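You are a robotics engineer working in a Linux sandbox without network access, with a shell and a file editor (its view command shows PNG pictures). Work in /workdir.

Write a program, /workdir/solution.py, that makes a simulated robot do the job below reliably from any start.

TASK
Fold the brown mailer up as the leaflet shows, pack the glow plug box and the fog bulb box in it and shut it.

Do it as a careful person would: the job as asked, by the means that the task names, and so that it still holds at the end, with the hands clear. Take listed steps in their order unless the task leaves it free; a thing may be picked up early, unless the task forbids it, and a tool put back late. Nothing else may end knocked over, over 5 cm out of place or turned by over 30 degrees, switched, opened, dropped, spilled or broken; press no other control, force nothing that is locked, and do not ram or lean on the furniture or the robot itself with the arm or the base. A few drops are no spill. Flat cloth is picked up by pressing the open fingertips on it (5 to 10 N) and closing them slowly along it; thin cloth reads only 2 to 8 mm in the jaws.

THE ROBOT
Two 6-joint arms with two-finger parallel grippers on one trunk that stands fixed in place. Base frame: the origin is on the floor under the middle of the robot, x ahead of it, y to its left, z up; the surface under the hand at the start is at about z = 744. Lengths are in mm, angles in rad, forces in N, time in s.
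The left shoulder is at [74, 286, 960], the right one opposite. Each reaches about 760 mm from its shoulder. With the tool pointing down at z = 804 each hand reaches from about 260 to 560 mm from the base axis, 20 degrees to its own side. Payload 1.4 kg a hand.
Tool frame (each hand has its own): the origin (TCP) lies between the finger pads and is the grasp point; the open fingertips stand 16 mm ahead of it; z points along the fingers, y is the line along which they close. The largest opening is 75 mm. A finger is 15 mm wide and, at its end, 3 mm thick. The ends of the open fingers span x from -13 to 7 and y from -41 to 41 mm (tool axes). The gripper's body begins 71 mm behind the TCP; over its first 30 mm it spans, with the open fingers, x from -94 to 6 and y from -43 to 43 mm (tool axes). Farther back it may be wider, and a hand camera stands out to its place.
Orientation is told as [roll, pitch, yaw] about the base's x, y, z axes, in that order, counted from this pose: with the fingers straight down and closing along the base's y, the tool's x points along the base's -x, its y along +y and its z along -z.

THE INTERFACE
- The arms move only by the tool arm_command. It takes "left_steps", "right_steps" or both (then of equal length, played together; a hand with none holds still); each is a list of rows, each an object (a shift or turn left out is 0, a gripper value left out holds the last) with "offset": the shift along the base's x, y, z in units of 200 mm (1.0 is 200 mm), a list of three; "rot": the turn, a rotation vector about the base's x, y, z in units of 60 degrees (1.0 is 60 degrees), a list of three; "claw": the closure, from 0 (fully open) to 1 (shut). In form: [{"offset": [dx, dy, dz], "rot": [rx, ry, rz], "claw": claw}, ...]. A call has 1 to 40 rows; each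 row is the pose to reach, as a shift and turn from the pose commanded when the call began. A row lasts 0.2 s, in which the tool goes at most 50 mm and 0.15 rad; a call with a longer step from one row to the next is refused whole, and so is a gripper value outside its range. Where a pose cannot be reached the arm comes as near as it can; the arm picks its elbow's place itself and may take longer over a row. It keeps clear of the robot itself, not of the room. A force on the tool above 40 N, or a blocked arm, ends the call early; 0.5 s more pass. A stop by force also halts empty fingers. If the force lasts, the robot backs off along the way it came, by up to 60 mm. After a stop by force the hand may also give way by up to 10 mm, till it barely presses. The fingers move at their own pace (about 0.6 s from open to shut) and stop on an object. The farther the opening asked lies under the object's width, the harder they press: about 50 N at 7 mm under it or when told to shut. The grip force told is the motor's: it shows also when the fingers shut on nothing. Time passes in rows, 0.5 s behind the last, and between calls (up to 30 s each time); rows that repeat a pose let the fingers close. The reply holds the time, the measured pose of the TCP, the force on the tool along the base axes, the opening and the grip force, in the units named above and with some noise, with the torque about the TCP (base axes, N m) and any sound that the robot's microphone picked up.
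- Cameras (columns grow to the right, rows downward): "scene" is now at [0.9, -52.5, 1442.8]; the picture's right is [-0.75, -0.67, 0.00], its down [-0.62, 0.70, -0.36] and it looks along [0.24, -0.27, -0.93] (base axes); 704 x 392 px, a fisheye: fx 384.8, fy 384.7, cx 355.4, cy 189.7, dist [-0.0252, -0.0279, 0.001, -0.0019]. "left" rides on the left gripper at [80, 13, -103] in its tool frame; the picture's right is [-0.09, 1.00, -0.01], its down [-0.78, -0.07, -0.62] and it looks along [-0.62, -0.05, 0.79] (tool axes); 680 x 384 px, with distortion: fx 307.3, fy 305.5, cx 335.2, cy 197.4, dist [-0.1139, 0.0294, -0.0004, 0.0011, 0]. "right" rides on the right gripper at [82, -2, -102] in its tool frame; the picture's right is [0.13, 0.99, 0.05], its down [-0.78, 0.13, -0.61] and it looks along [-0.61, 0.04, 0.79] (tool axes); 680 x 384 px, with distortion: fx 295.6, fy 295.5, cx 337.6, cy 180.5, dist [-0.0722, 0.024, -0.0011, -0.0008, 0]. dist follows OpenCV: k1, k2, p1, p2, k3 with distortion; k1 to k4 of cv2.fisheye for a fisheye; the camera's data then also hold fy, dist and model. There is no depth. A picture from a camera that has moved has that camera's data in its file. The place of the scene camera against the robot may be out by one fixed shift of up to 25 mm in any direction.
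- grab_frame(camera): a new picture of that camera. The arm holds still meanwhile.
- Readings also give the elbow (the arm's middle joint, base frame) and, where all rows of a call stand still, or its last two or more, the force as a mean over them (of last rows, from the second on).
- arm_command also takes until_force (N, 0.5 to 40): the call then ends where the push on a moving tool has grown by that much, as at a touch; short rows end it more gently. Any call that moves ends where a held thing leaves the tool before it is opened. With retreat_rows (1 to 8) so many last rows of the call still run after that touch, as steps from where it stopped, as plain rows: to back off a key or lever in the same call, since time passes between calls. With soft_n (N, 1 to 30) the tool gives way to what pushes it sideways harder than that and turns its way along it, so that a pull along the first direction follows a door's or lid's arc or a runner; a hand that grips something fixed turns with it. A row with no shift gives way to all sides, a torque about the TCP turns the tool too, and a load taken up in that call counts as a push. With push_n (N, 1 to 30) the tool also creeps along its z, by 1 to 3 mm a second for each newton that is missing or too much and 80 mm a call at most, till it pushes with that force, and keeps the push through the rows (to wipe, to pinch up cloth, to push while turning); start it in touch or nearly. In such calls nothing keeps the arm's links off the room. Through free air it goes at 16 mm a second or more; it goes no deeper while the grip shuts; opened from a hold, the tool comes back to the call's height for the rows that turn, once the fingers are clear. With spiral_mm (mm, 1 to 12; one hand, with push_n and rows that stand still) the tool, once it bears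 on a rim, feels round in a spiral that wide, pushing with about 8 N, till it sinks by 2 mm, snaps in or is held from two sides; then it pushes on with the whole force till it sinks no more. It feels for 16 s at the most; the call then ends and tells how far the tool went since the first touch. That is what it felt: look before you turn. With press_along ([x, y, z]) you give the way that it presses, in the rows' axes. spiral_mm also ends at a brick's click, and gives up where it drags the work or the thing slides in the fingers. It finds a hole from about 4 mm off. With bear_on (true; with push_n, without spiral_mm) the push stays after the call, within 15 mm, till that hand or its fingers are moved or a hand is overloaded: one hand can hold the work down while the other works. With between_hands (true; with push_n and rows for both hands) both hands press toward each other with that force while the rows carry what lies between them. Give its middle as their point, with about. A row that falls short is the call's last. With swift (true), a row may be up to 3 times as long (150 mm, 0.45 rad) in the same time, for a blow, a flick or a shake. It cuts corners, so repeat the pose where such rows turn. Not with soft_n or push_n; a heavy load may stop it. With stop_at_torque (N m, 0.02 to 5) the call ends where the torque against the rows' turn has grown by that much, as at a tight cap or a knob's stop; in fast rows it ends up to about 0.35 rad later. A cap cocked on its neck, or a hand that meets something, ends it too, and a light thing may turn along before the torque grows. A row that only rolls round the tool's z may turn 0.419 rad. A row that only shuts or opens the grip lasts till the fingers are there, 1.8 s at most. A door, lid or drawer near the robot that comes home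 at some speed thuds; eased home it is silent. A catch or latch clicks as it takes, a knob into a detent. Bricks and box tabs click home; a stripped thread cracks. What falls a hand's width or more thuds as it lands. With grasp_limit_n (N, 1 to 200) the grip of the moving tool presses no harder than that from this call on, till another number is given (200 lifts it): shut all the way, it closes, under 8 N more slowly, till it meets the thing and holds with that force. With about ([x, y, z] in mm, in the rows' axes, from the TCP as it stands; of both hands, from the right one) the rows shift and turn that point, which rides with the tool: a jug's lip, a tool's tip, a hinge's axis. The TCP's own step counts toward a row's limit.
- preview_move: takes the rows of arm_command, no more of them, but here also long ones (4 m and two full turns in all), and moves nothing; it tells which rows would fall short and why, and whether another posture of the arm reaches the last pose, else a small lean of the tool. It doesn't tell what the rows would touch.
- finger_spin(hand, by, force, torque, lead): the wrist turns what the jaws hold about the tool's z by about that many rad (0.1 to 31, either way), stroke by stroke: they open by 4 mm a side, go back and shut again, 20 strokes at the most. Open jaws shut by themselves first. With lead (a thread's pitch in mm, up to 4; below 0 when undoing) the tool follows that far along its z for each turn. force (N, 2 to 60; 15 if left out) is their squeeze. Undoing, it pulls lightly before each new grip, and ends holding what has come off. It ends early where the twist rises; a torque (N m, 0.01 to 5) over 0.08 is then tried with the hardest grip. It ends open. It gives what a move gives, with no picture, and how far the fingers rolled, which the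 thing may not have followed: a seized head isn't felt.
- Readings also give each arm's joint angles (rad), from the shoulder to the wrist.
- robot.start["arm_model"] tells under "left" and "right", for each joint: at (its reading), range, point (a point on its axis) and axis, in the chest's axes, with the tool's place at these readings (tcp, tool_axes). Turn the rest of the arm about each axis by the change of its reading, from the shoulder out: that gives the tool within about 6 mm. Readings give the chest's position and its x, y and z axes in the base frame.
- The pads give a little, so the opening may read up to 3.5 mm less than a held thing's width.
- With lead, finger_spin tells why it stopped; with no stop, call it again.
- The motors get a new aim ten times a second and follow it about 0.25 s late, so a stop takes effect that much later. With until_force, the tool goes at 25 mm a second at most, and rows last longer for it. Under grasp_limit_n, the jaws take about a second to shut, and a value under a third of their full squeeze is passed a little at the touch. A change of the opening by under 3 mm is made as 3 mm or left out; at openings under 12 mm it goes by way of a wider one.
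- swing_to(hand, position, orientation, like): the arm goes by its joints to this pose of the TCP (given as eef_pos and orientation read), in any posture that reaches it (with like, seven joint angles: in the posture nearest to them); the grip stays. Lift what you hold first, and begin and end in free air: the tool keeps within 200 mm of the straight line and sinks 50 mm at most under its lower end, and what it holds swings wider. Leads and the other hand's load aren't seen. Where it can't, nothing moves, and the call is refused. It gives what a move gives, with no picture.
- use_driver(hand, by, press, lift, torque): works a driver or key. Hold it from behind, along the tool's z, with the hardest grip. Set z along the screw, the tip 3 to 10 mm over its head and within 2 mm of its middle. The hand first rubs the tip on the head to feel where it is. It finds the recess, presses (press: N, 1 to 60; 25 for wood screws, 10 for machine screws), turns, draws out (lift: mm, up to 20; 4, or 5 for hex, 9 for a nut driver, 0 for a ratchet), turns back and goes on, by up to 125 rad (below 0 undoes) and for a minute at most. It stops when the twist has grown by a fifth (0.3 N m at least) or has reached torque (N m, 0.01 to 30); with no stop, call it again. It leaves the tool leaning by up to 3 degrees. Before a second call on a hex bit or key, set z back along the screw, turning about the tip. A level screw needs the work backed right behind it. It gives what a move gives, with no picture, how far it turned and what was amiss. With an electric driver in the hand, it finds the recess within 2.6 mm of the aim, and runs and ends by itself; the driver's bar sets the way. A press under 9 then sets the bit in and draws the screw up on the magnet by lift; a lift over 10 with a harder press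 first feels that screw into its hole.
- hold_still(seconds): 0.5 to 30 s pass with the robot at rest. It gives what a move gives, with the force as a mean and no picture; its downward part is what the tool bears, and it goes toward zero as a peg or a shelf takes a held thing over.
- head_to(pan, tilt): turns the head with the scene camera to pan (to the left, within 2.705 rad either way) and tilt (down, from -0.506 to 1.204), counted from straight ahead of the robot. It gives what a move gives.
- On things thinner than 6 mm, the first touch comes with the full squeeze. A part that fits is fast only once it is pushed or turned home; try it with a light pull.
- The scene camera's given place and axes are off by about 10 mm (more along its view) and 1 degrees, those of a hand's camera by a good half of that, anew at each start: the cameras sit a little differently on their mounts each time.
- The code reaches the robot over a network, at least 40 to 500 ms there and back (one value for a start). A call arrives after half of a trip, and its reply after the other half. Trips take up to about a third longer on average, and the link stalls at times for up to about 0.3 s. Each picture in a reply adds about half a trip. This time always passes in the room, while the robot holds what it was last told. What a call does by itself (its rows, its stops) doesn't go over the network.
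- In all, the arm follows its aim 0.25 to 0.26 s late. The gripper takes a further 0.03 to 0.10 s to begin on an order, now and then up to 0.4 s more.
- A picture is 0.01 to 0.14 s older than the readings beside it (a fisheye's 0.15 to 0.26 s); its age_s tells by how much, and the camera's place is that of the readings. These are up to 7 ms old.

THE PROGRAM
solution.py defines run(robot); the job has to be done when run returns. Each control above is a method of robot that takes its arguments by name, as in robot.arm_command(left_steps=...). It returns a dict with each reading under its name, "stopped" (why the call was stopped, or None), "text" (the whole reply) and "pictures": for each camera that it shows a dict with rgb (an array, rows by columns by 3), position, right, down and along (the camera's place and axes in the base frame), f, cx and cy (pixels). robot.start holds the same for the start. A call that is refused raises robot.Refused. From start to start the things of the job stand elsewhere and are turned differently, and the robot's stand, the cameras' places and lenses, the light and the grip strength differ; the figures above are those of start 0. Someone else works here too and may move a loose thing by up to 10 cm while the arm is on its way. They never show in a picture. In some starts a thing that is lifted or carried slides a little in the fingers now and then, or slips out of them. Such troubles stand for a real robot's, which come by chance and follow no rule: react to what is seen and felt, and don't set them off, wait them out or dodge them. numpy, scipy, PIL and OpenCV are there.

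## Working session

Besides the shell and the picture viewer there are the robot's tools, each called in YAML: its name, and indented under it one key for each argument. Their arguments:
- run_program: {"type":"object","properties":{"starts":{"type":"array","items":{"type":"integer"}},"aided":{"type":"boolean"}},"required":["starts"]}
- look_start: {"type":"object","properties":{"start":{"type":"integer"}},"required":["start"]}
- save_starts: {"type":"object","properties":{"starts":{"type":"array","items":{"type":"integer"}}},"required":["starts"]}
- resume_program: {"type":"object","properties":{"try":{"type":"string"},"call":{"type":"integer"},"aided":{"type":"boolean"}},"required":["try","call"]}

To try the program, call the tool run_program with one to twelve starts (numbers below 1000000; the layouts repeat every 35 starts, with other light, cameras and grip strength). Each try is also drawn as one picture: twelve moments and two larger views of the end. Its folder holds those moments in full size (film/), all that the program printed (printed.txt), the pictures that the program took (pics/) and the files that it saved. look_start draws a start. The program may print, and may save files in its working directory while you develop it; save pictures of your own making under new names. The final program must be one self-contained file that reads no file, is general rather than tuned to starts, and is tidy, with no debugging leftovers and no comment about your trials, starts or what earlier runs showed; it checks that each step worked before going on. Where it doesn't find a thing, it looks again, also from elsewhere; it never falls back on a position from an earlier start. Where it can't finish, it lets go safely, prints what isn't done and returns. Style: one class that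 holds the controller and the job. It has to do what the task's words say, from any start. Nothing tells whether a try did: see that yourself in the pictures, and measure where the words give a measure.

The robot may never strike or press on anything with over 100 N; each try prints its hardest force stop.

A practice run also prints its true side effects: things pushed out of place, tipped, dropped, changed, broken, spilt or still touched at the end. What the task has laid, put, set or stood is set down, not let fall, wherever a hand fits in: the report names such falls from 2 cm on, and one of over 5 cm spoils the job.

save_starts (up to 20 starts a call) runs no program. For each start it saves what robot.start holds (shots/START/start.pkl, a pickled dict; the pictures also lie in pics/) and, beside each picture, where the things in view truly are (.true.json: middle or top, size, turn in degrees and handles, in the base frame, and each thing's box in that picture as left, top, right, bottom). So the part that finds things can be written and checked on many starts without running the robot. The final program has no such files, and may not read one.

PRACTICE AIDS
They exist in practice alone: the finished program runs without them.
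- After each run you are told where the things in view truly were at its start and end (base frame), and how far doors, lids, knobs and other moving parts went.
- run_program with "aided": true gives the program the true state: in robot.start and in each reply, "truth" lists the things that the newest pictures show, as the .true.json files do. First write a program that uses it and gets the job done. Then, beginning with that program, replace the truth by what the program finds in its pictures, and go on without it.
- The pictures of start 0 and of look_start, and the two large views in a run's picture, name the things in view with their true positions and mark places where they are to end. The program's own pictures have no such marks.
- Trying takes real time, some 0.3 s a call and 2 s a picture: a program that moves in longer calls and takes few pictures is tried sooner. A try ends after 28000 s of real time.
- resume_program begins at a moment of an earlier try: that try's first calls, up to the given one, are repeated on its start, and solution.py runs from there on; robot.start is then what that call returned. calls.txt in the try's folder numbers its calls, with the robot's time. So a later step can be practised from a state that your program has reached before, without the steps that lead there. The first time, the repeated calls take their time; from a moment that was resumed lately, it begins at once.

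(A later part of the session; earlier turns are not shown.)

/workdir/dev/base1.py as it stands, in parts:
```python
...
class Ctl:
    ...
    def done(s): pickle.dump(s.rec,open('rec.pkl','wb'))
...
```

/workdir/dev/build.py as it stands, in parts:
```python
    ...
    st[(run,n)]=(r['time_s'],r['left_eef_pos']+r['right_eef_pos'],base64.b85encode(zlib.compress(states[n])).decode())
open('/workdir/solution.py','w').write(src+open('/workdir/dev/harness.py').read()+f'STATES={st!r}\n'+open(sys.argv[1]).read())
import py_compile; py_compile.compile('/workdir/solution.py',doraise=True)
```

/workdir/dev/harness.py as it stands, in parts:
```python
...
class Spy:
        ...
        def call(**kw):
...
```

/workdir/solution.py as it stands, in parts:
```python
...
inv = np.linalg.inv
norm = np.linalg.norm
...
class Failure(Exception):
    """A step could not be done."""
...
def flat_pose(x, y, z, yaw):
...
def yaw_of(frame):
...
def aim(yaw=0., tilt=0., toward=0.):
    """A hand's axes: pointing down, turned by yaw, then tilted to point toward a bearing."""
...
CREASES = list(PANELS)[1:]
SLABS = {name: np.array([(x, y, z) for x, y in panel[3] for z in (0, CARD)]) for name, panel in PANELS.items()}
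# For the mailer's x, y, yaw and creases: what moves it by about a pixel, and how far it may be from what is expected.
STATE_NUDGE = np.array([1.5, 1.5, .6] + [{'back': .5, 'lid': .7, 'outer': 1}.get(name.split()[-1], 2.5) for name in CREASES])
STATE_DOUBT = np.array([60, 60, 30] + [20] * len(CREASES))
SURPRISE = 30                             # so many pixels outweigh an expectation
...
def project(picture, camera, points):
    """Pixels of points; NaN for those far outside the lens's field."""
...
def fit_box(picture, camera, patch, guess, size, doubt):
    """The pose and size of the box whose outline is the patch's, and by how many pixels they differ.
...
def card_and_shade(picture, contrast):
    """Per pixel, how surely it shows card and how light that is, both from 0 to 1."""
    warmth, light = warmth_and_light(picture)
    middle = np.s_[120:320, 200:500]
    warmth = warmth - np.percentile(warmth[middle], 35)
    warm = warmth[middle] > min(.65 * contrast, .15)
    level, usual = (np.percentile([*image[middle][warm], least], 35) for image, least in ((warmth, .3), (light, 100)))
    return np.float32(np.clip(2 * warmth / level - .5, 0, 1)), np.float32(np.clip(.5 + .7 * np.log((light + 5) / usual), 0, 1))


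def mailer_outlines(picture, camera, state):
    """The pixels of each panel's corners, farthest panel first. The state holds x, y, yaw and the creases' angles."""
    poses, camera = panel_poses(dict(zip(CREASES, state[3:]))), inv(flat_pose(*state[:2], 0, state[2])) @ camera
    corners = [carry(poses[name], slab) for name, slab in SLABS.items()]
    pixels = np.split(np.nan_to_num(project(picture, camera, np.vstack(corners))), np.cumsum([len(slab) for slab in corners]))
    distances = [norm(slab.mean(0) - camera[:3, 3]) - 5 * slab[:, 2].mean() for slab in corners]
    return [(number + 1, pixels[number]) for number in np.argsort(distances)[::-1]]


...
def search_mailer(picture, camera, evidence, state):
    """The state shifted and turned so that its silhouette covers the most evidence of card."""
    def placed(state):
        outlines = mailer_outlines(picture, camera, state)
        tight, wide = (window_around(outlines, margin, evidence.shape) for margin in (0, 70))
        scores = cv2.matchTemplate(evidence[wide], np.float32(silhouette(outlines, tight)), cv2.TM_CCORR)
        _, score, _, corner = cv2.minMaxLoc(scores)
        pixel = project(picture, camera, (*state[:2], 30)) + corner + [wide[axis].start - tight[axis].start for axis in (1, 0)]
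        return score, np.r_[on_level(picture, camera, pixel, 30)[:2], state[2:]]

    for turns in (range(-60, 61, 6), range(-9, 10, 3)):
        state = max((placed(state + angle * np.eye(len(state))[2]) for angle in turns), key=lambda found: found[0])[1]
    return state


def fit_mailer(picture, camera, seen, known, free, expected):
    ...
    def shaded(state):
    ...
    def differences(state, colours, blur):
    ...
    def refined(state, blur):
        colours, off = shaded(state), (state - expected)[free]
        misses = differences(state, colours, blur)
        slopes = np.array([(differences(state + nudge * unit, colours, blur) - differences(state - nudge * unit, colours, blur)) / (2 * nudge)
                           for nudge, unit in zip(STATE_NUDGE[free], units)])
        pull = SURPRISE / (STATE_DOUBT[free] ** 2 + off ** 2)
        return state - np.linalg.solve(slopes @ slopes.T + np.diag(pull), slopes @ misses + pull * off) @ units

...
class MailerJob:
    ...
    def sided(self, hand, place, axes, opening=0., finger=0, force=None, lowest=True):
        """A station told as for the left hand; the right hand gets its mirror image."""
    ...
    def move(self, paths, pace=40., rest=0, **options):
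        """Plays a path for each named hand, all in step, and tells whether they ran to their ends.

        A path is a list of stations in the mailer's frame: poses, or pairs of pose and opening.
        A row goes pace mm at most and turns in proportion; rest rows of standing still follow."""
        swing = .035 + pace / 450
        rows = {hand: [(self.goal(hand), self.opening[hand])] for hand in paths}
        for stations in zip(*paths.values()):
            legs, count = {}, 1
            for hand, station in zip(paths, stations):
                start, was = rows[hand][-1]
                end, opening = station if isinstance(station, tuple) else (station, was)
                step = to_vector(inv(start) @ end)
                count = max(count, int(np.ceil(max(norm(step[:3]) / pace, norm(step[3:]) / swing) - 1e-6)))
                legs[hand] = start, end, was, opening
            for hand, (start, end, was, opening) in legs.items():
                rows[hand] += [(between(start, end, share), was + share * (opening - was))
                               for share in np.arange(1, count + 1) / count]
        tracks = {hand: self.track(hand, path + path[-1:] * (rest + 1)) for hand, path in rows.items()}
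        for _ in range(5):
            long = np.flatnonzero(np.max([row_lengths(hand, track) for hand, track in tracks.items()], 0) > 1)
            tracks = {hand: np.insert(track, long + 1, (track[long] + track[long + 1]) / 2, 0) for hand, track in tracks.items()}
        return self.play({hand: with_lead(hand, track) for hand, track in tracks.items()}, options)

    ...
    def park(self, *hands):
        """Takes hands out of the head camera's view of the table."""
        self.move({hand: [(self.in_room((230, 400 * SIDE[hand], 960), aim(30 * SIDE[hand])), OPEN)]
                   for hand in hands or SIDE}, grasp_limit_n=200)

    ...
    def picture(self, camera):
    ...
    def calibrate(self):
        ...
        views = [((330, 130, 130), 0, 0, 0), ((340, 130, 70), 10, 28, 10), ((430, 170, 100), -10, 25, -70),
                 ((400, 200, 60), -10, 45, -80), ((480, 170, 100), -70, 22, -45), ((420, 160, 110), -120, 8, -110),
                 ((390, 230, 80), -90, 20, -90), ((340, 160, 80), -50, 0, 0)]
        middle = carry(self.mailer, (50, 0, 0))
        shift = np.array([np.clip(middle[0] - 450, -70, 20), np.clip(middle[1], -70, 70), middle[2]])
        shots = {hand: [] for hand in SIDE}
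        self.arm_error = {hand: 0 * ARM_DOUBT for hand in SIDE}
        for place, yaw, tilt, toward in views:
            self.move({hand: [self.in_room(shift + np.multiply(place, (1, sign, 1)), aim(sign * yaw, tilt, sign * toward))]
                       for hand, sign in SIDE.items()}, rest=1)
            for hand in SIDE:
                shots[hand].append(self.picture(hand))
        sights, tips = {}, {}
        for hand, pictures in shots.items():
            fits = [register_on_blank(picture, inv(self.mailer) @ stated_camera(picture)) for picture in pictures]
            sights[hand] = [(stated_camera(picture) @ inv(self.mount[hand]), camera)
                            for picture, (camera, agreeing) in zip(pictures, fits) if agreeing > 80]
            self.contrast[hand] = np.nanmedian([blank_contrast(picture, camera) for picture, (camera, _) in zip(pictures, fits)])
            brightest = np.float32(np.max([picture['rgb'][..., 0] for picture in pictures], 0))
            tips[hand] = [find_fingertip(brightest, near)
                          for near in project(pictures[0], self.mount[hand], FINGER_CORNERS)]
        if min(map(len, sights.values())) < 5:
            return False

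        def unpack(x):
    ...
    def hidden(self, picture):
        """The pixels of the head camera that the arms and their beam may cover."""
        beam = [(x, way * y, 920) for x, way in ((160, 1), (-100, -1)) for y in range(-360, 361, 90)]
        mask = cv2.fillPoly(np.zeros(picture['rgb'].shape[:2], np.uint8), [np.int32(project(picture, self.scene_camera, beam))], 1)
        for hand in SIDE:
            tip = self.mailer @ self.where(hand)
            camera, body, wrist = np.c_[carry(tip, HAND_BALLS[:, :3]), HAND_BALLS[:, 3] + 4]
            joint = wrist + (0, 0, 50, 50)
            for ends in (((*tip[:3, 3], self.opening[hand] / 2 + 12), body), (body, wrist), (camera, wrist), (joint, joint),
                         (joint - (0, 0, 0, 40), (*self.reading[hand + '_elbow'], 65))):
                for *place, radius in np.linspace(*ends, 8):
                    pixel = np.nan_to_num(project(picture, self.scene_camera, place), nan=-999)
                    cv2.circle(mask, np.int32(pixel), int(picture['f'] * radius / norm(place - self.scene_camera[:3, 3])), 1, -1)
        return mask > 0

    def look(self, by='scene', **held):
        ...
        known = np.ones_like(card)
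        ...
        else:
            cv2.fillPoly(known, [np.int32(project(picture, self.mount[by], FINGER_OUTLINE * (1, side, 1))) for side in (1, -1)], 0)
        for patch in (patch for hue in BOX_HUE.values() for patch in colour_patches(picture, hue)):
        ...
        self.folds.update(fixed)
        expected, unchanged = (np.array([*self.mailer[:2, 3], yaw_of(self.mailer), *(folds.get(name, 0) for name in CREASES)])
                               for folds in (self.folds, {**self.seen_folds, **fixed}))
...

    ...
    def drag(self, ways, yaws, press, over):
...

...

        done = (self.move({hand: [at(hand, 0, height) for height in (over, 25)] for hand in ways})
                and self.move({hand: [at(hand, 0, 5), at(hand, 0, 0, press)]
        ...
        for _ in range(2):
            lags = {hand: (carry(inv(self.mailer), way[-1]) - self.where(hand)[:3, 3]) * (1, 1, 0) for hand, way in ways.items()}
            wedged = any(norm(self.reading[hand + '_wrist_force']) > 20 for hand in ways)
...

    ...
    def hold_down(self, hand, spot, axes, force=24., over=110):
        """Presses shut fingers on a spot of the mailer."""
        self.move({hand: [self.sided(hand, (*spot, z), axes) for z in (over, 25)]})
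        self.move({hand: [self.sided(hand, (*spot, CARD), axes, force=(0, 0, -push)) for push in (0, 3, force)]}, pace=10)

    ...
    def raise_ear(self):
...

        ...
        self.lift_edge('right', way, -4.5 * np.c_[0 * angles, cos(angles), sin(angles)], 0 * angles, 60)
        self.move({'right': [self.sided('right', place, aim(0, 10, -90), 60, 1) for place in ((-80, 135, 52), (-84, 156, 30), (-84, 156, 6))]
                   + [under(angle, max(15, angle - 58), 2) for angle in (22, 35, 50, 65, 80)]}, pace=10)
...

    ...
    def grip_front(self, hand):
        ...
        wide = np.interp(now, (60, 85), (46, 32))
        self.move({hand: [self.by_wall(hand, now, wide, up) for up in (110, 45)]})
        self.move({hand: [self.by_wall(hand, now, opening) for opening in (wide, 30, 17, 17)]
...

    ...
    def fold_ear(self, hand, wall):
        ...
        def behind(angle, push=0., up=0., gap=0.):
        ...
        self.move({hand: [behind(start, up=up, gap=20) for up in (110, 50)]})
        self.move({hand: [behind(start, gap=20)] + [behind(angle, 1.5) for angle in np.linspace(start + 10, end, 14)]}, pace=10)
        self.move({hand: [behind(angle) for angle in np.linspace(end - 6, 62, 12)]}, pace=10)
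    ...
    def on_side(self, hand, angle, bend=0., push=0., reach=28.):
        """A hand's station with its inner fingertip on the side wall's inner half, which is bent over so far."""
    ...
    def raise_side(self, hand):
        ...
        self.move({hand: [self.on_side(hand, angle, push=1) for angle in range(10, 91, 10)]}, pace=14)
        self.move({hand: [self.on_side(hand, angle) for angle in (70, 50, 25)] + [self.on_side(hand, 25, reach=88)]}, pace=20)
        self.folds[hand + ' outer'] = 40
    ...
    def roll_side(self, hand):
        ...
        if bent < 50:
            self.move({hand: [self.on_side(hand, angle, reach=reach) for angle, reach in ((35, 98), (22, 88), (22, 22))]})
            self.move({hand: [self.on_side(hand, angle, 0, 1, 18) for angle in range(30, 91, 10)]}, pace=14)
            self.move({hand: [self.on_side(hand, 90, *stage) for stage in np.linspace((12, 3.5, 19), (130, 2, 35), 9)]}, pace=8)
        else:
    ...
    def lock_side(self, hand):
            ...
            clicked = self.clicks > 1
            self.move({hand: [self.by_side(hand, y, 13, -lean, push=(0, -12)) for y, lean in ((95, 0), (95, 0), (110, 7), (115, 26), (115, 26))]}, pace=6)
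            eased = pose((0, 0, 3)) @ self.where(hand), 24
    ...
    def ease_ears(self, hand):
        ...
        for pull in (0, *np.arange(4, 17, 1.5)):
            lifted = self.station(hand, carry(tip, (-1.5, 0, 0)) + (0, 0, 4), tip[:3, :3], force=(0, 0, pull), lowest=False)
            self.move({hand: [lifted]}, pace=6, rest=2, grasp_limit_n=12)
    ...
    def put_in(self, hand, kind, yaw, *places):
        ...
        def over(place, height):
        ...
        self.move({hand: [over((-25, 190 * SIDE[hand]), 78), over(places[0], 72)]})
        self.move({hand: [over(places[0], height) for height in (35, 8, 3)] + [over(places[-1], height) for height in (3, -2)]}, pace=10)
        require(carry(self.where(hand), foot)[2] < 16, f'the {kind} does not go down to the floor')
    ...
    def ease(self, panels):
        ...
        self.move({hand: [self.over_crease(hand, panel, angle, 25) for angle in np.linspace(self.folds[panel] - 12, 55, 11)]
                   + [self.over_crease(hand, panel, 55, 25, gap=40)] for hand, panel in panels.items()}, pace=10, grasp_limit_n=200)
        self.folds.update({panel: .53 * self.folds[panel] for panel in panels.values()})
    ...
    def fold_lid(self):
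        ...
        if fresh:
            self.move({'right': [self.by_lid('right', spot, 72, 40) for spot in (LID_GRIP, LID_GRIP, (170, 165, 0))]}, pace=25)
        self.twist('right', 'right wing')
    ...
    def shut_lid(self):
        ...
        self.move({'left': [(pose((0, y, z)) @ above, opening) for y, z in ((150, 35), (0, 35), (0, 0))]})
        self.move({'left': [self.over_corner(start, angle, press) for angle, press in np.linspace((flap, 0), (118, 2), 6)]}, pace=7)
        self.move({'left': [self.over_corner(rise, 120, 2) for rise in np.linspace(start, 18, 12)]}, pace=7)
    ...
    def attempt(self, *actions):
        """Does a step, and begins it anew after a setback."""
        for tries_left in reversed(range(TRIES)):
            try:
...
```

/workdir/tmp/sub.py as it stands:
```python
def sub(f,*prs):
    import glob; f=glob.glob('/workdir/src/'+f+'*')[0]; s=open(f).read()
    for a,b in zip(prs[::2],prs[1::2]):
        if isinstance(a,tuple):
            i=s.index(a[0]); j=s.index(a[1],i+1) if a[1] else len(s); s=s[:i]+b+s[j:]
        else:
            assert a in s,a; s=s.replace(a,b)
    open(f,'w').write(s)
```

```bash
cd /workdir && cp solution.py tmp/before_wrap.py && cat > tmp/wrap.py <<'E'
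import re
B={'a_head':{220:' for name in CREASES'},
'a_track':{16:' np.float32(np.clip(.5',23:' np.cumsum(',87:' - differences(state - nudge'},
'b_motion':{112:' for hand, track'},
'c_calib':{57:' aim(sign * yaw',66:' for picture, (camera',110:' [np.int32(project',115:' (joint, joint),',132:' for side in',137:' *(folds.get'},
'd_slide':{15:' for hand in ways}',17:' for hand, way',30:' for name, panel',87:' pace=25'},
'e_fold':{8:' for push in',39:' pace=25',50:' for place in',104:' for angle in',145:' for up in',166:' for angle in',202:' + [behind(angle',232:' + [self.on_side(hand, 25',262:' for angle, reach',264:' for stage in',278:' for y, lean',280:' pace=12',311:' force=(0, 0, pull)'},
'f_pack':{26:' for hand, sign',90:' self.sided(hand',98:' + [over(places[-1]'},
'g_lid':{18:' for hand in hands',53:' for angle in',61:' for angle in',62:' for hand, panel',83:' for spot in',95:' for x, y in',122:' for angle, press'}}
for f,d in B.items():
    p=f'/workdir/src/{f}.py'; L=open(p).read().split('\n')
    for n in sorted(d,reverse=True):
        l=L[n-1]; i=l.index(d[n]); st=[]
        k=n-1
        while True:
            txt=L[k:n-1]+[l[:i]]; st=[]; ok=True
            for t in txt:
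                for c,ch in enumerate(t):
                    if ch in '([{': st.append(c)
                    elif ch in ')]}':
                        if st: st.pop()
                        else: ok=False
            if (ok and st) or k<n-4: break
            k-=1
        if not st: print('manual',f,n); continue
        L[n-1:n]=[l[:i],' '*(st[-1]+1)+l[i+1:]]
    open(p,'w').write('\n'.join(L))
E
python3 tmp/wrap.py; python3 dev/final.py; python3 -c "
import ast
print(ast.dump(ast.parse(open('solution.py').read()))==ast.dump(ast.parse(open('tmp/before_wrap.py').read())))"
cd tmp; cat > ed.py <<'E'
from sub import sub
sub('a_h', """            vivid = np.percentile(light[core], 80) > 125 and np.median(strength[around]) < .7 * np.median(strength[core])
""","""            vivid = (np.percentile(light[core], 80) > 125
                     and np.median(strength[around]) < .7 * np.median(strength[core]))
""")
sub('a_t', """    return np.float32(np.clip(2 * warmth / level - .5, 0, 1)), np.float32(np.clip(.5 + .7 * np.log((light + 5) / usual), 0, 1))
""","""    return (np.float32(np.clip(2 * warmth / level - .5, 0, 1)),
            np.float32(np.clip(.5 + .7 * np.log((light + 5) / usual), 0, 1)))
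""",
"""        pixel = project(picture, camera, (*state[:2], 30)) + corner + [wide[axis].start - tight[axis].start for axis in (1, 0)]
""","""        margin = [wide[axis].start - tight[axis].start for axis in (1, 0)]
        pixel = project(picture, camera, (*state[:2], 30)) + corner + margin
""",
"""        card, shade = cv2.split(cv2.GaussianBlur((np.float32(drawn) / 255 - seen) * known[..., None], (0, 0), blur)[::2, ::2])
""","""        difference = (np.float32(drawn) / 255 - seen) * known[..., None]
        card, shade = cv2.split(cv2.GaussianBlur(difference, (0, 0), blur)[::2, ::2])
""",
"""        return (differences(state, shaded(state), 1.2) ** 2).sum() + SURPRISE * np.log1p(((state - expected) / STATE_DOUBT) ** 2).sum()
""","""        surprise = SURPRISE * np.log1p(((state - expected) / STATE_DOUBT) ** 2).sum()
        return (differences(state, shaded(state), 1.2) ** 2).sum() + surprise
""")
sub('c_', """        for card, yaw in product([np.pad(np.float32(likely & (warmth > least)), half) for least in (.06, .13)], range(0, 360, 3)):
""","""        cards = [np.pad(np.float32(likely & (warmth > least)), half) for least in (.06, .13)]
        for card, yaw in product(cards, range(0, 360, 3)):
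""",
"""                    cv2.circle(mask, np.int32(pixel), int(picture['f'] * radius / norm(place - self.scene_camera[:3, 3])), 1, -1)
""","""                    distance = norm(place - self.scene_camera[:3, 3])
                    cv2.circle(mask, np.int32(pixel), int(picture['f'] * radius / distance), 1, -1)
""")
sub('d_', "The fingertips trail, so that friction eases them instead of wedging them, and their lag is made up at the end.","The fingertips trail, so that friction does not wedge them, and their lag is made up at the end.",
"""        places[-1] += (places[-1] - places[-2]) * 6 / strokes * np.interp(strokes, (0, 7, 50), (0, 8, 26))     # fingers slip
""","""        slip = np.interp(strokes, (0, 7, 50), (0, 8, 26))
        places[-1] += (places[-1] - places[-2]) * 6 / strokes * slip
""",
"""        return norm((self.mailer - target)[:2, 3] / (14, 20)) < slack and abs(yaw_of(inv(self.mailer) @ target)) < 5 * slack
""","""        shift, twist = (self.mailer - target)[:2, 3], yaw_of(inv(self.mailer) @ target)
        return norm(shift / (14, 20)) < slack and abs(twist) < 5 * slack
""")
sub('e_', "Leans the squeezing jaws, which drives the inner half down, till its tabs have clicked into the floor and sit home.","Leans the squeezing jaws, which drives the inner half down, till its tabs have clicked and sit home.")
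sub('f_', """                box, scaled, miss = fit_box(picture, eye, patch, flat_pose(x, y, level + unseen, yaw), size - (0, 0, .85 * unseen),
                                            (30, 30, .3, .003, .003, 1, .06))
""","""                box, scaled, miss = fit_box(picture, eye, patch, flat_pose(x, y, level + unseen, yaw),
                                            size - (0, 0, .85 * unseen), (30, 30, .3, .003, .003, 1, .06))
""","Has a close look at a box, and picks it up gently or else draws it nearer. Tells whether it is in the jaws.","Has a close look at a box, and picks it up gently or else draws it nearer. Tells whether it is held.")
sub('g_', "A hand's station astride the plane of the lid or of a part of it, with point and force as on the flat blank.","A hand's station astride the plane of the lid or a part of it; point and force are as on the flat blank.",
"Wedges the lid's corner into the jaws, which bends the flap in, steers it behind the front wall and presses.","Wedges the lid's corner into the jaws to bend the flap in, steers it behind the front wall and presses.")
E
python3 ed.py; cd ..
cat > dev/final.py <<'E'
# writes the final solution.py
import glob,re,py_compile
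src=''.join(open(f).read() for f in sorted(glob.glob('/workdir/src/[a-z]_*.py')))
src=re.sub(r'.*# DEV\n','',src)
src=re.sub(r'\n+(    # -----)',r'\n\n\1',src)
src=re.sub(r'\n{2,}((def |class |# -----.*\ndef ))',r'\n\n\n\1',src)
src=re.sub(r'([^\n])\n(class )',r'\1\n\n\n\2',src)
open('/workdir/solution.py','w').write(src.rstrip('\n')+'\n'); py_compile.compile('/workdir/solution.py',doraise=True)
E
python3 dev/final.py; awk 'length>120{print FNR": "$0}' solution.py; grep -n -B3 -A1 "# -----\|^class " solution.py | cut -c1-70 | head -120; grep -n "log(\|truth\|DEV" solution.py
```

```text
manual a_track 16
True
18-inv = np.linalg.inv
19-norm = np.linalg.norm
20-
21:# -----------------------------------------------------------------
22-SIDE = {'left': 1, 'right': -1}
--
39-# How far an arm's readings may be out: shift, turn, six joints, sh
40-ARM_DOUBT = np.r_[[6] * 3, [.012] * 3, .012, .006, .008, [.04] * 3,
41-
42:# -----------------------------------------------------------------
43-CARD = 3.                                 # thickness
--
70-UPRIGHT = 87                              # the front wall's angle 
71-ROLLED = {'outer': 90, 'top': 88, 'inner': 91, 'front ear': 90, 'ba
72-
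73:# -----------------------------------------------------------------
74-FOG, GLOW = 'fog bulb box', 'glow plug box'
--
79-BOX_CORNERS = np.array([(x, y, z) for x in (-.5, .5) for y in (-.5,
80-
81-
82:class Failure(Exception):
83-    """A step could not be done."""
--
88-        raise Failure(trouble)
89-
90-
91:# -----------------------------------------------------------------
92-def turn(vector):
--
256-RIM, RIM_OUT = blank_rim()
257-
258-
259:# ----------------------------------------------------------------
260-def stated_camera(picture):
--
530-    return 4 * unlike.sum() / (silhouette(outlines(state), window)
531-
532-
533:class MailerJob:
534-    """The controller of the two arms and the job that they do."""
--
553-        self.grip_pitch = 0.
554-        self.scene_camera = self.backdrop = self.glare = self.edge
555-
556:    # ------------------------------------------------------------
557-    def read_pose(self, hand):
--
702-        self.move({hand: [(self.in_room((230, 400 * SIDE[hand], 96
703-                   for hand in hands or SIDE}, grasp_limit_n=200)
704-
705:    # ------------------------------------------------------------
706-    def picture(self, camera):
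--
885-        line, ends = strongest_line(x[far], y[far], 540, 900)
886-        self.leaflet = np.array([(np.polyval(line, y), y) for y in
887-
888:    # ------------------------------------------------------------
889-    def drag(self, ways, yaws, press, over):
--
1021-                self.withdraw(*SIDE)
1022-        raise Failure('the mailer does not stay in its place')
1023-
1024:    # -----------------------------------------------------------
1025-    def require_card(self, hand, part, layers=1):
--
1049-        self.move({hand: [at(way[0], (0, -7, -4)), at(way[0], (0,
1050-        self.move({hand: list(map(at, way, pushes, pitches))[1:]}
1051-
1052:    # -----------------------------------------------------------
1053-    def reach_for_ear(self, pitch):
--
1214-        self.move({hand: [self.behind_flap(hand, 102, out=100)]})
1215-        self.folds['lid'] = -13
1216-
1217:    # -----------------------------------------------------------
1218-    def fold_ear(self, hand, wall):
--
1387-        self.release_front('left', True)
1388-        self.lock_side('right')
1389-
1390:    # -----------------------------------------------------------
1391-    def find_box(self, kind, camera='scene'):
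--
1511-        require(not self.find_box(kind) or self.is_packed(kind), 
1512-        self.boxes[FOG][1][1] = width
1513-
1514:    # -----------------------------------------------------------
1515-    def by_lid(self, hand, point, tilt, opening=0., finger=0, for
--
1653-        self.park()
1654-        require(self.angle('lid') > 82, 'the lid does not stay sh
1655-
1656:    # -----------------------------------------------------------
1657-    def get_bearings(self):
292:    warmth = np.log((red + .5 * green + 12) / (1.5 * blue + 12))
440:            np.float32(np.clip(.5 + .7 * np.log((light + 5) / usual), 0, 1)))
879:        slope = np.nan_to_num(gaussian_filter1d(np.log(light + 20), 1, 0, order=1)) * (things == 0)
```

```bash
cd /workdir && grep -ln Failure dev/*.py tmp/*.py src/*.py | head -20; cd tmp; cat > ed.py <<'E'
from sub import sub
import glob
sub('a_h','''class Failure(Exception):
    """A step could not be done."""


''','')
for f in glob.glob('/workdir/src/*.py')+glob.glob('/workdir/dev/*.py'):
    s=open(f).read()
    if 'Failure' in s and 'class Failure' not in s: open(f,'w').write(s.replace('Failure','RuntimeError'))
sub('h_','''        """Does a step, and begins it anew after a setback."""
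''','''        """Does a step, and begins it anew after a failed check, a picture that fits nothing or a refused call."""
        setbacks = RuntimeError, ValueError, self.robot.Refused
''','except (RuntimeError, self.robot.Refused) as','except setbacks as','suppress(RuntimeError, self.robot.Refused)','suppress(*setbacks)')
E
python3 ed.py; cd ..; python3 dev/final.py; tail -62 solution.py
```

```text
dev/trk.py
tmp/before_wrap.py
tmp/lk.py
src/a_head.py
src/c_calib.py
src/d_slide.py
src/e_fold.py
src/f_pack.py
src/h_job.py

    # ------------------------------------------------------------------------------------ the job
    def get_bearings(self):
        self.find_blank()
        require(self.calibrate() and self.survey(), 'the cameras do not agree on where the mailer lies')

    def let_go(self):
        """Sets down a box that is still held, opens the hands and draws them back out of the work."""
        self.reading = self.robot.hold_still(seconds=1)
        for kind, hand in self.packers.items():
            if self.load and hand == self.load[0]:
                self.withdraw(hand)
                self.set_aside(hand, kind)
        for hand in SIDE:
            tip, opening = self.where(hand), np.clip(self.width(hand) + 10, 34, OPEN)
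            if norm(tip[:3, 3] * (1, 1.3, 1)) < 290:
                self.move({hand: [(tip, opening)] * 3 + [tip @ pose((0, 0, -90))]}, pace=20)
            self.park(hand)

    def attempt(self, *actions):
        """Does a step, and begins it anew after a failed check, a picture that fits nothing or a refused call."""
        setbacks = RuntimeError, ValueError, self.robot.Refused
        for tries_left in reversed(range(TRIES)):
            try:
                for action in actions:
                    action()
                return
            except setbacks as setback:
                print(f'Setback: {setback}.')
                for _ in range(2):
                    with suppress(*setbacks):
                        self.let_go()
                        break
                require(tries_left, setback)

    def steps(self):
        steps = {'raise the front wall': self.raise_front,
                 'raise the back wall': self.raise_back,
                 'set the back wall upright': self.set_back,
                 **{f'fold the {hand} ears in': partial(self.fold_ears, hand) for hand in SIDE},
                 'roll the left wall': self.roll_left_side,
                 'roll the right wall': self.roll_right_side,
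                 **{f'pack the {kind}': partial(self.pack, kind) for kind in (FOG, GLOW)},
                 'fold wings and tuck flap': self.fold_lid,
                 'shut the lid': self.shut_lid}
        return {'find the mailer': [self.get_bearings], 'make room': [self.make_room],
                **{name: [self.arrange, action] for name, action in steps.items()}}

    def do(self):
        steps = self.steps()
        for name in list(steps):
            try:
                self.attempt(*steps[name])
            except RuntimeError:
                print('Not done: ' + ', '.join(steps) + '.')
                return
            del steps[name]
        print('The mailer is folded, packed and shut.')


def run(robot):
    MailerJob(robot).do()
```

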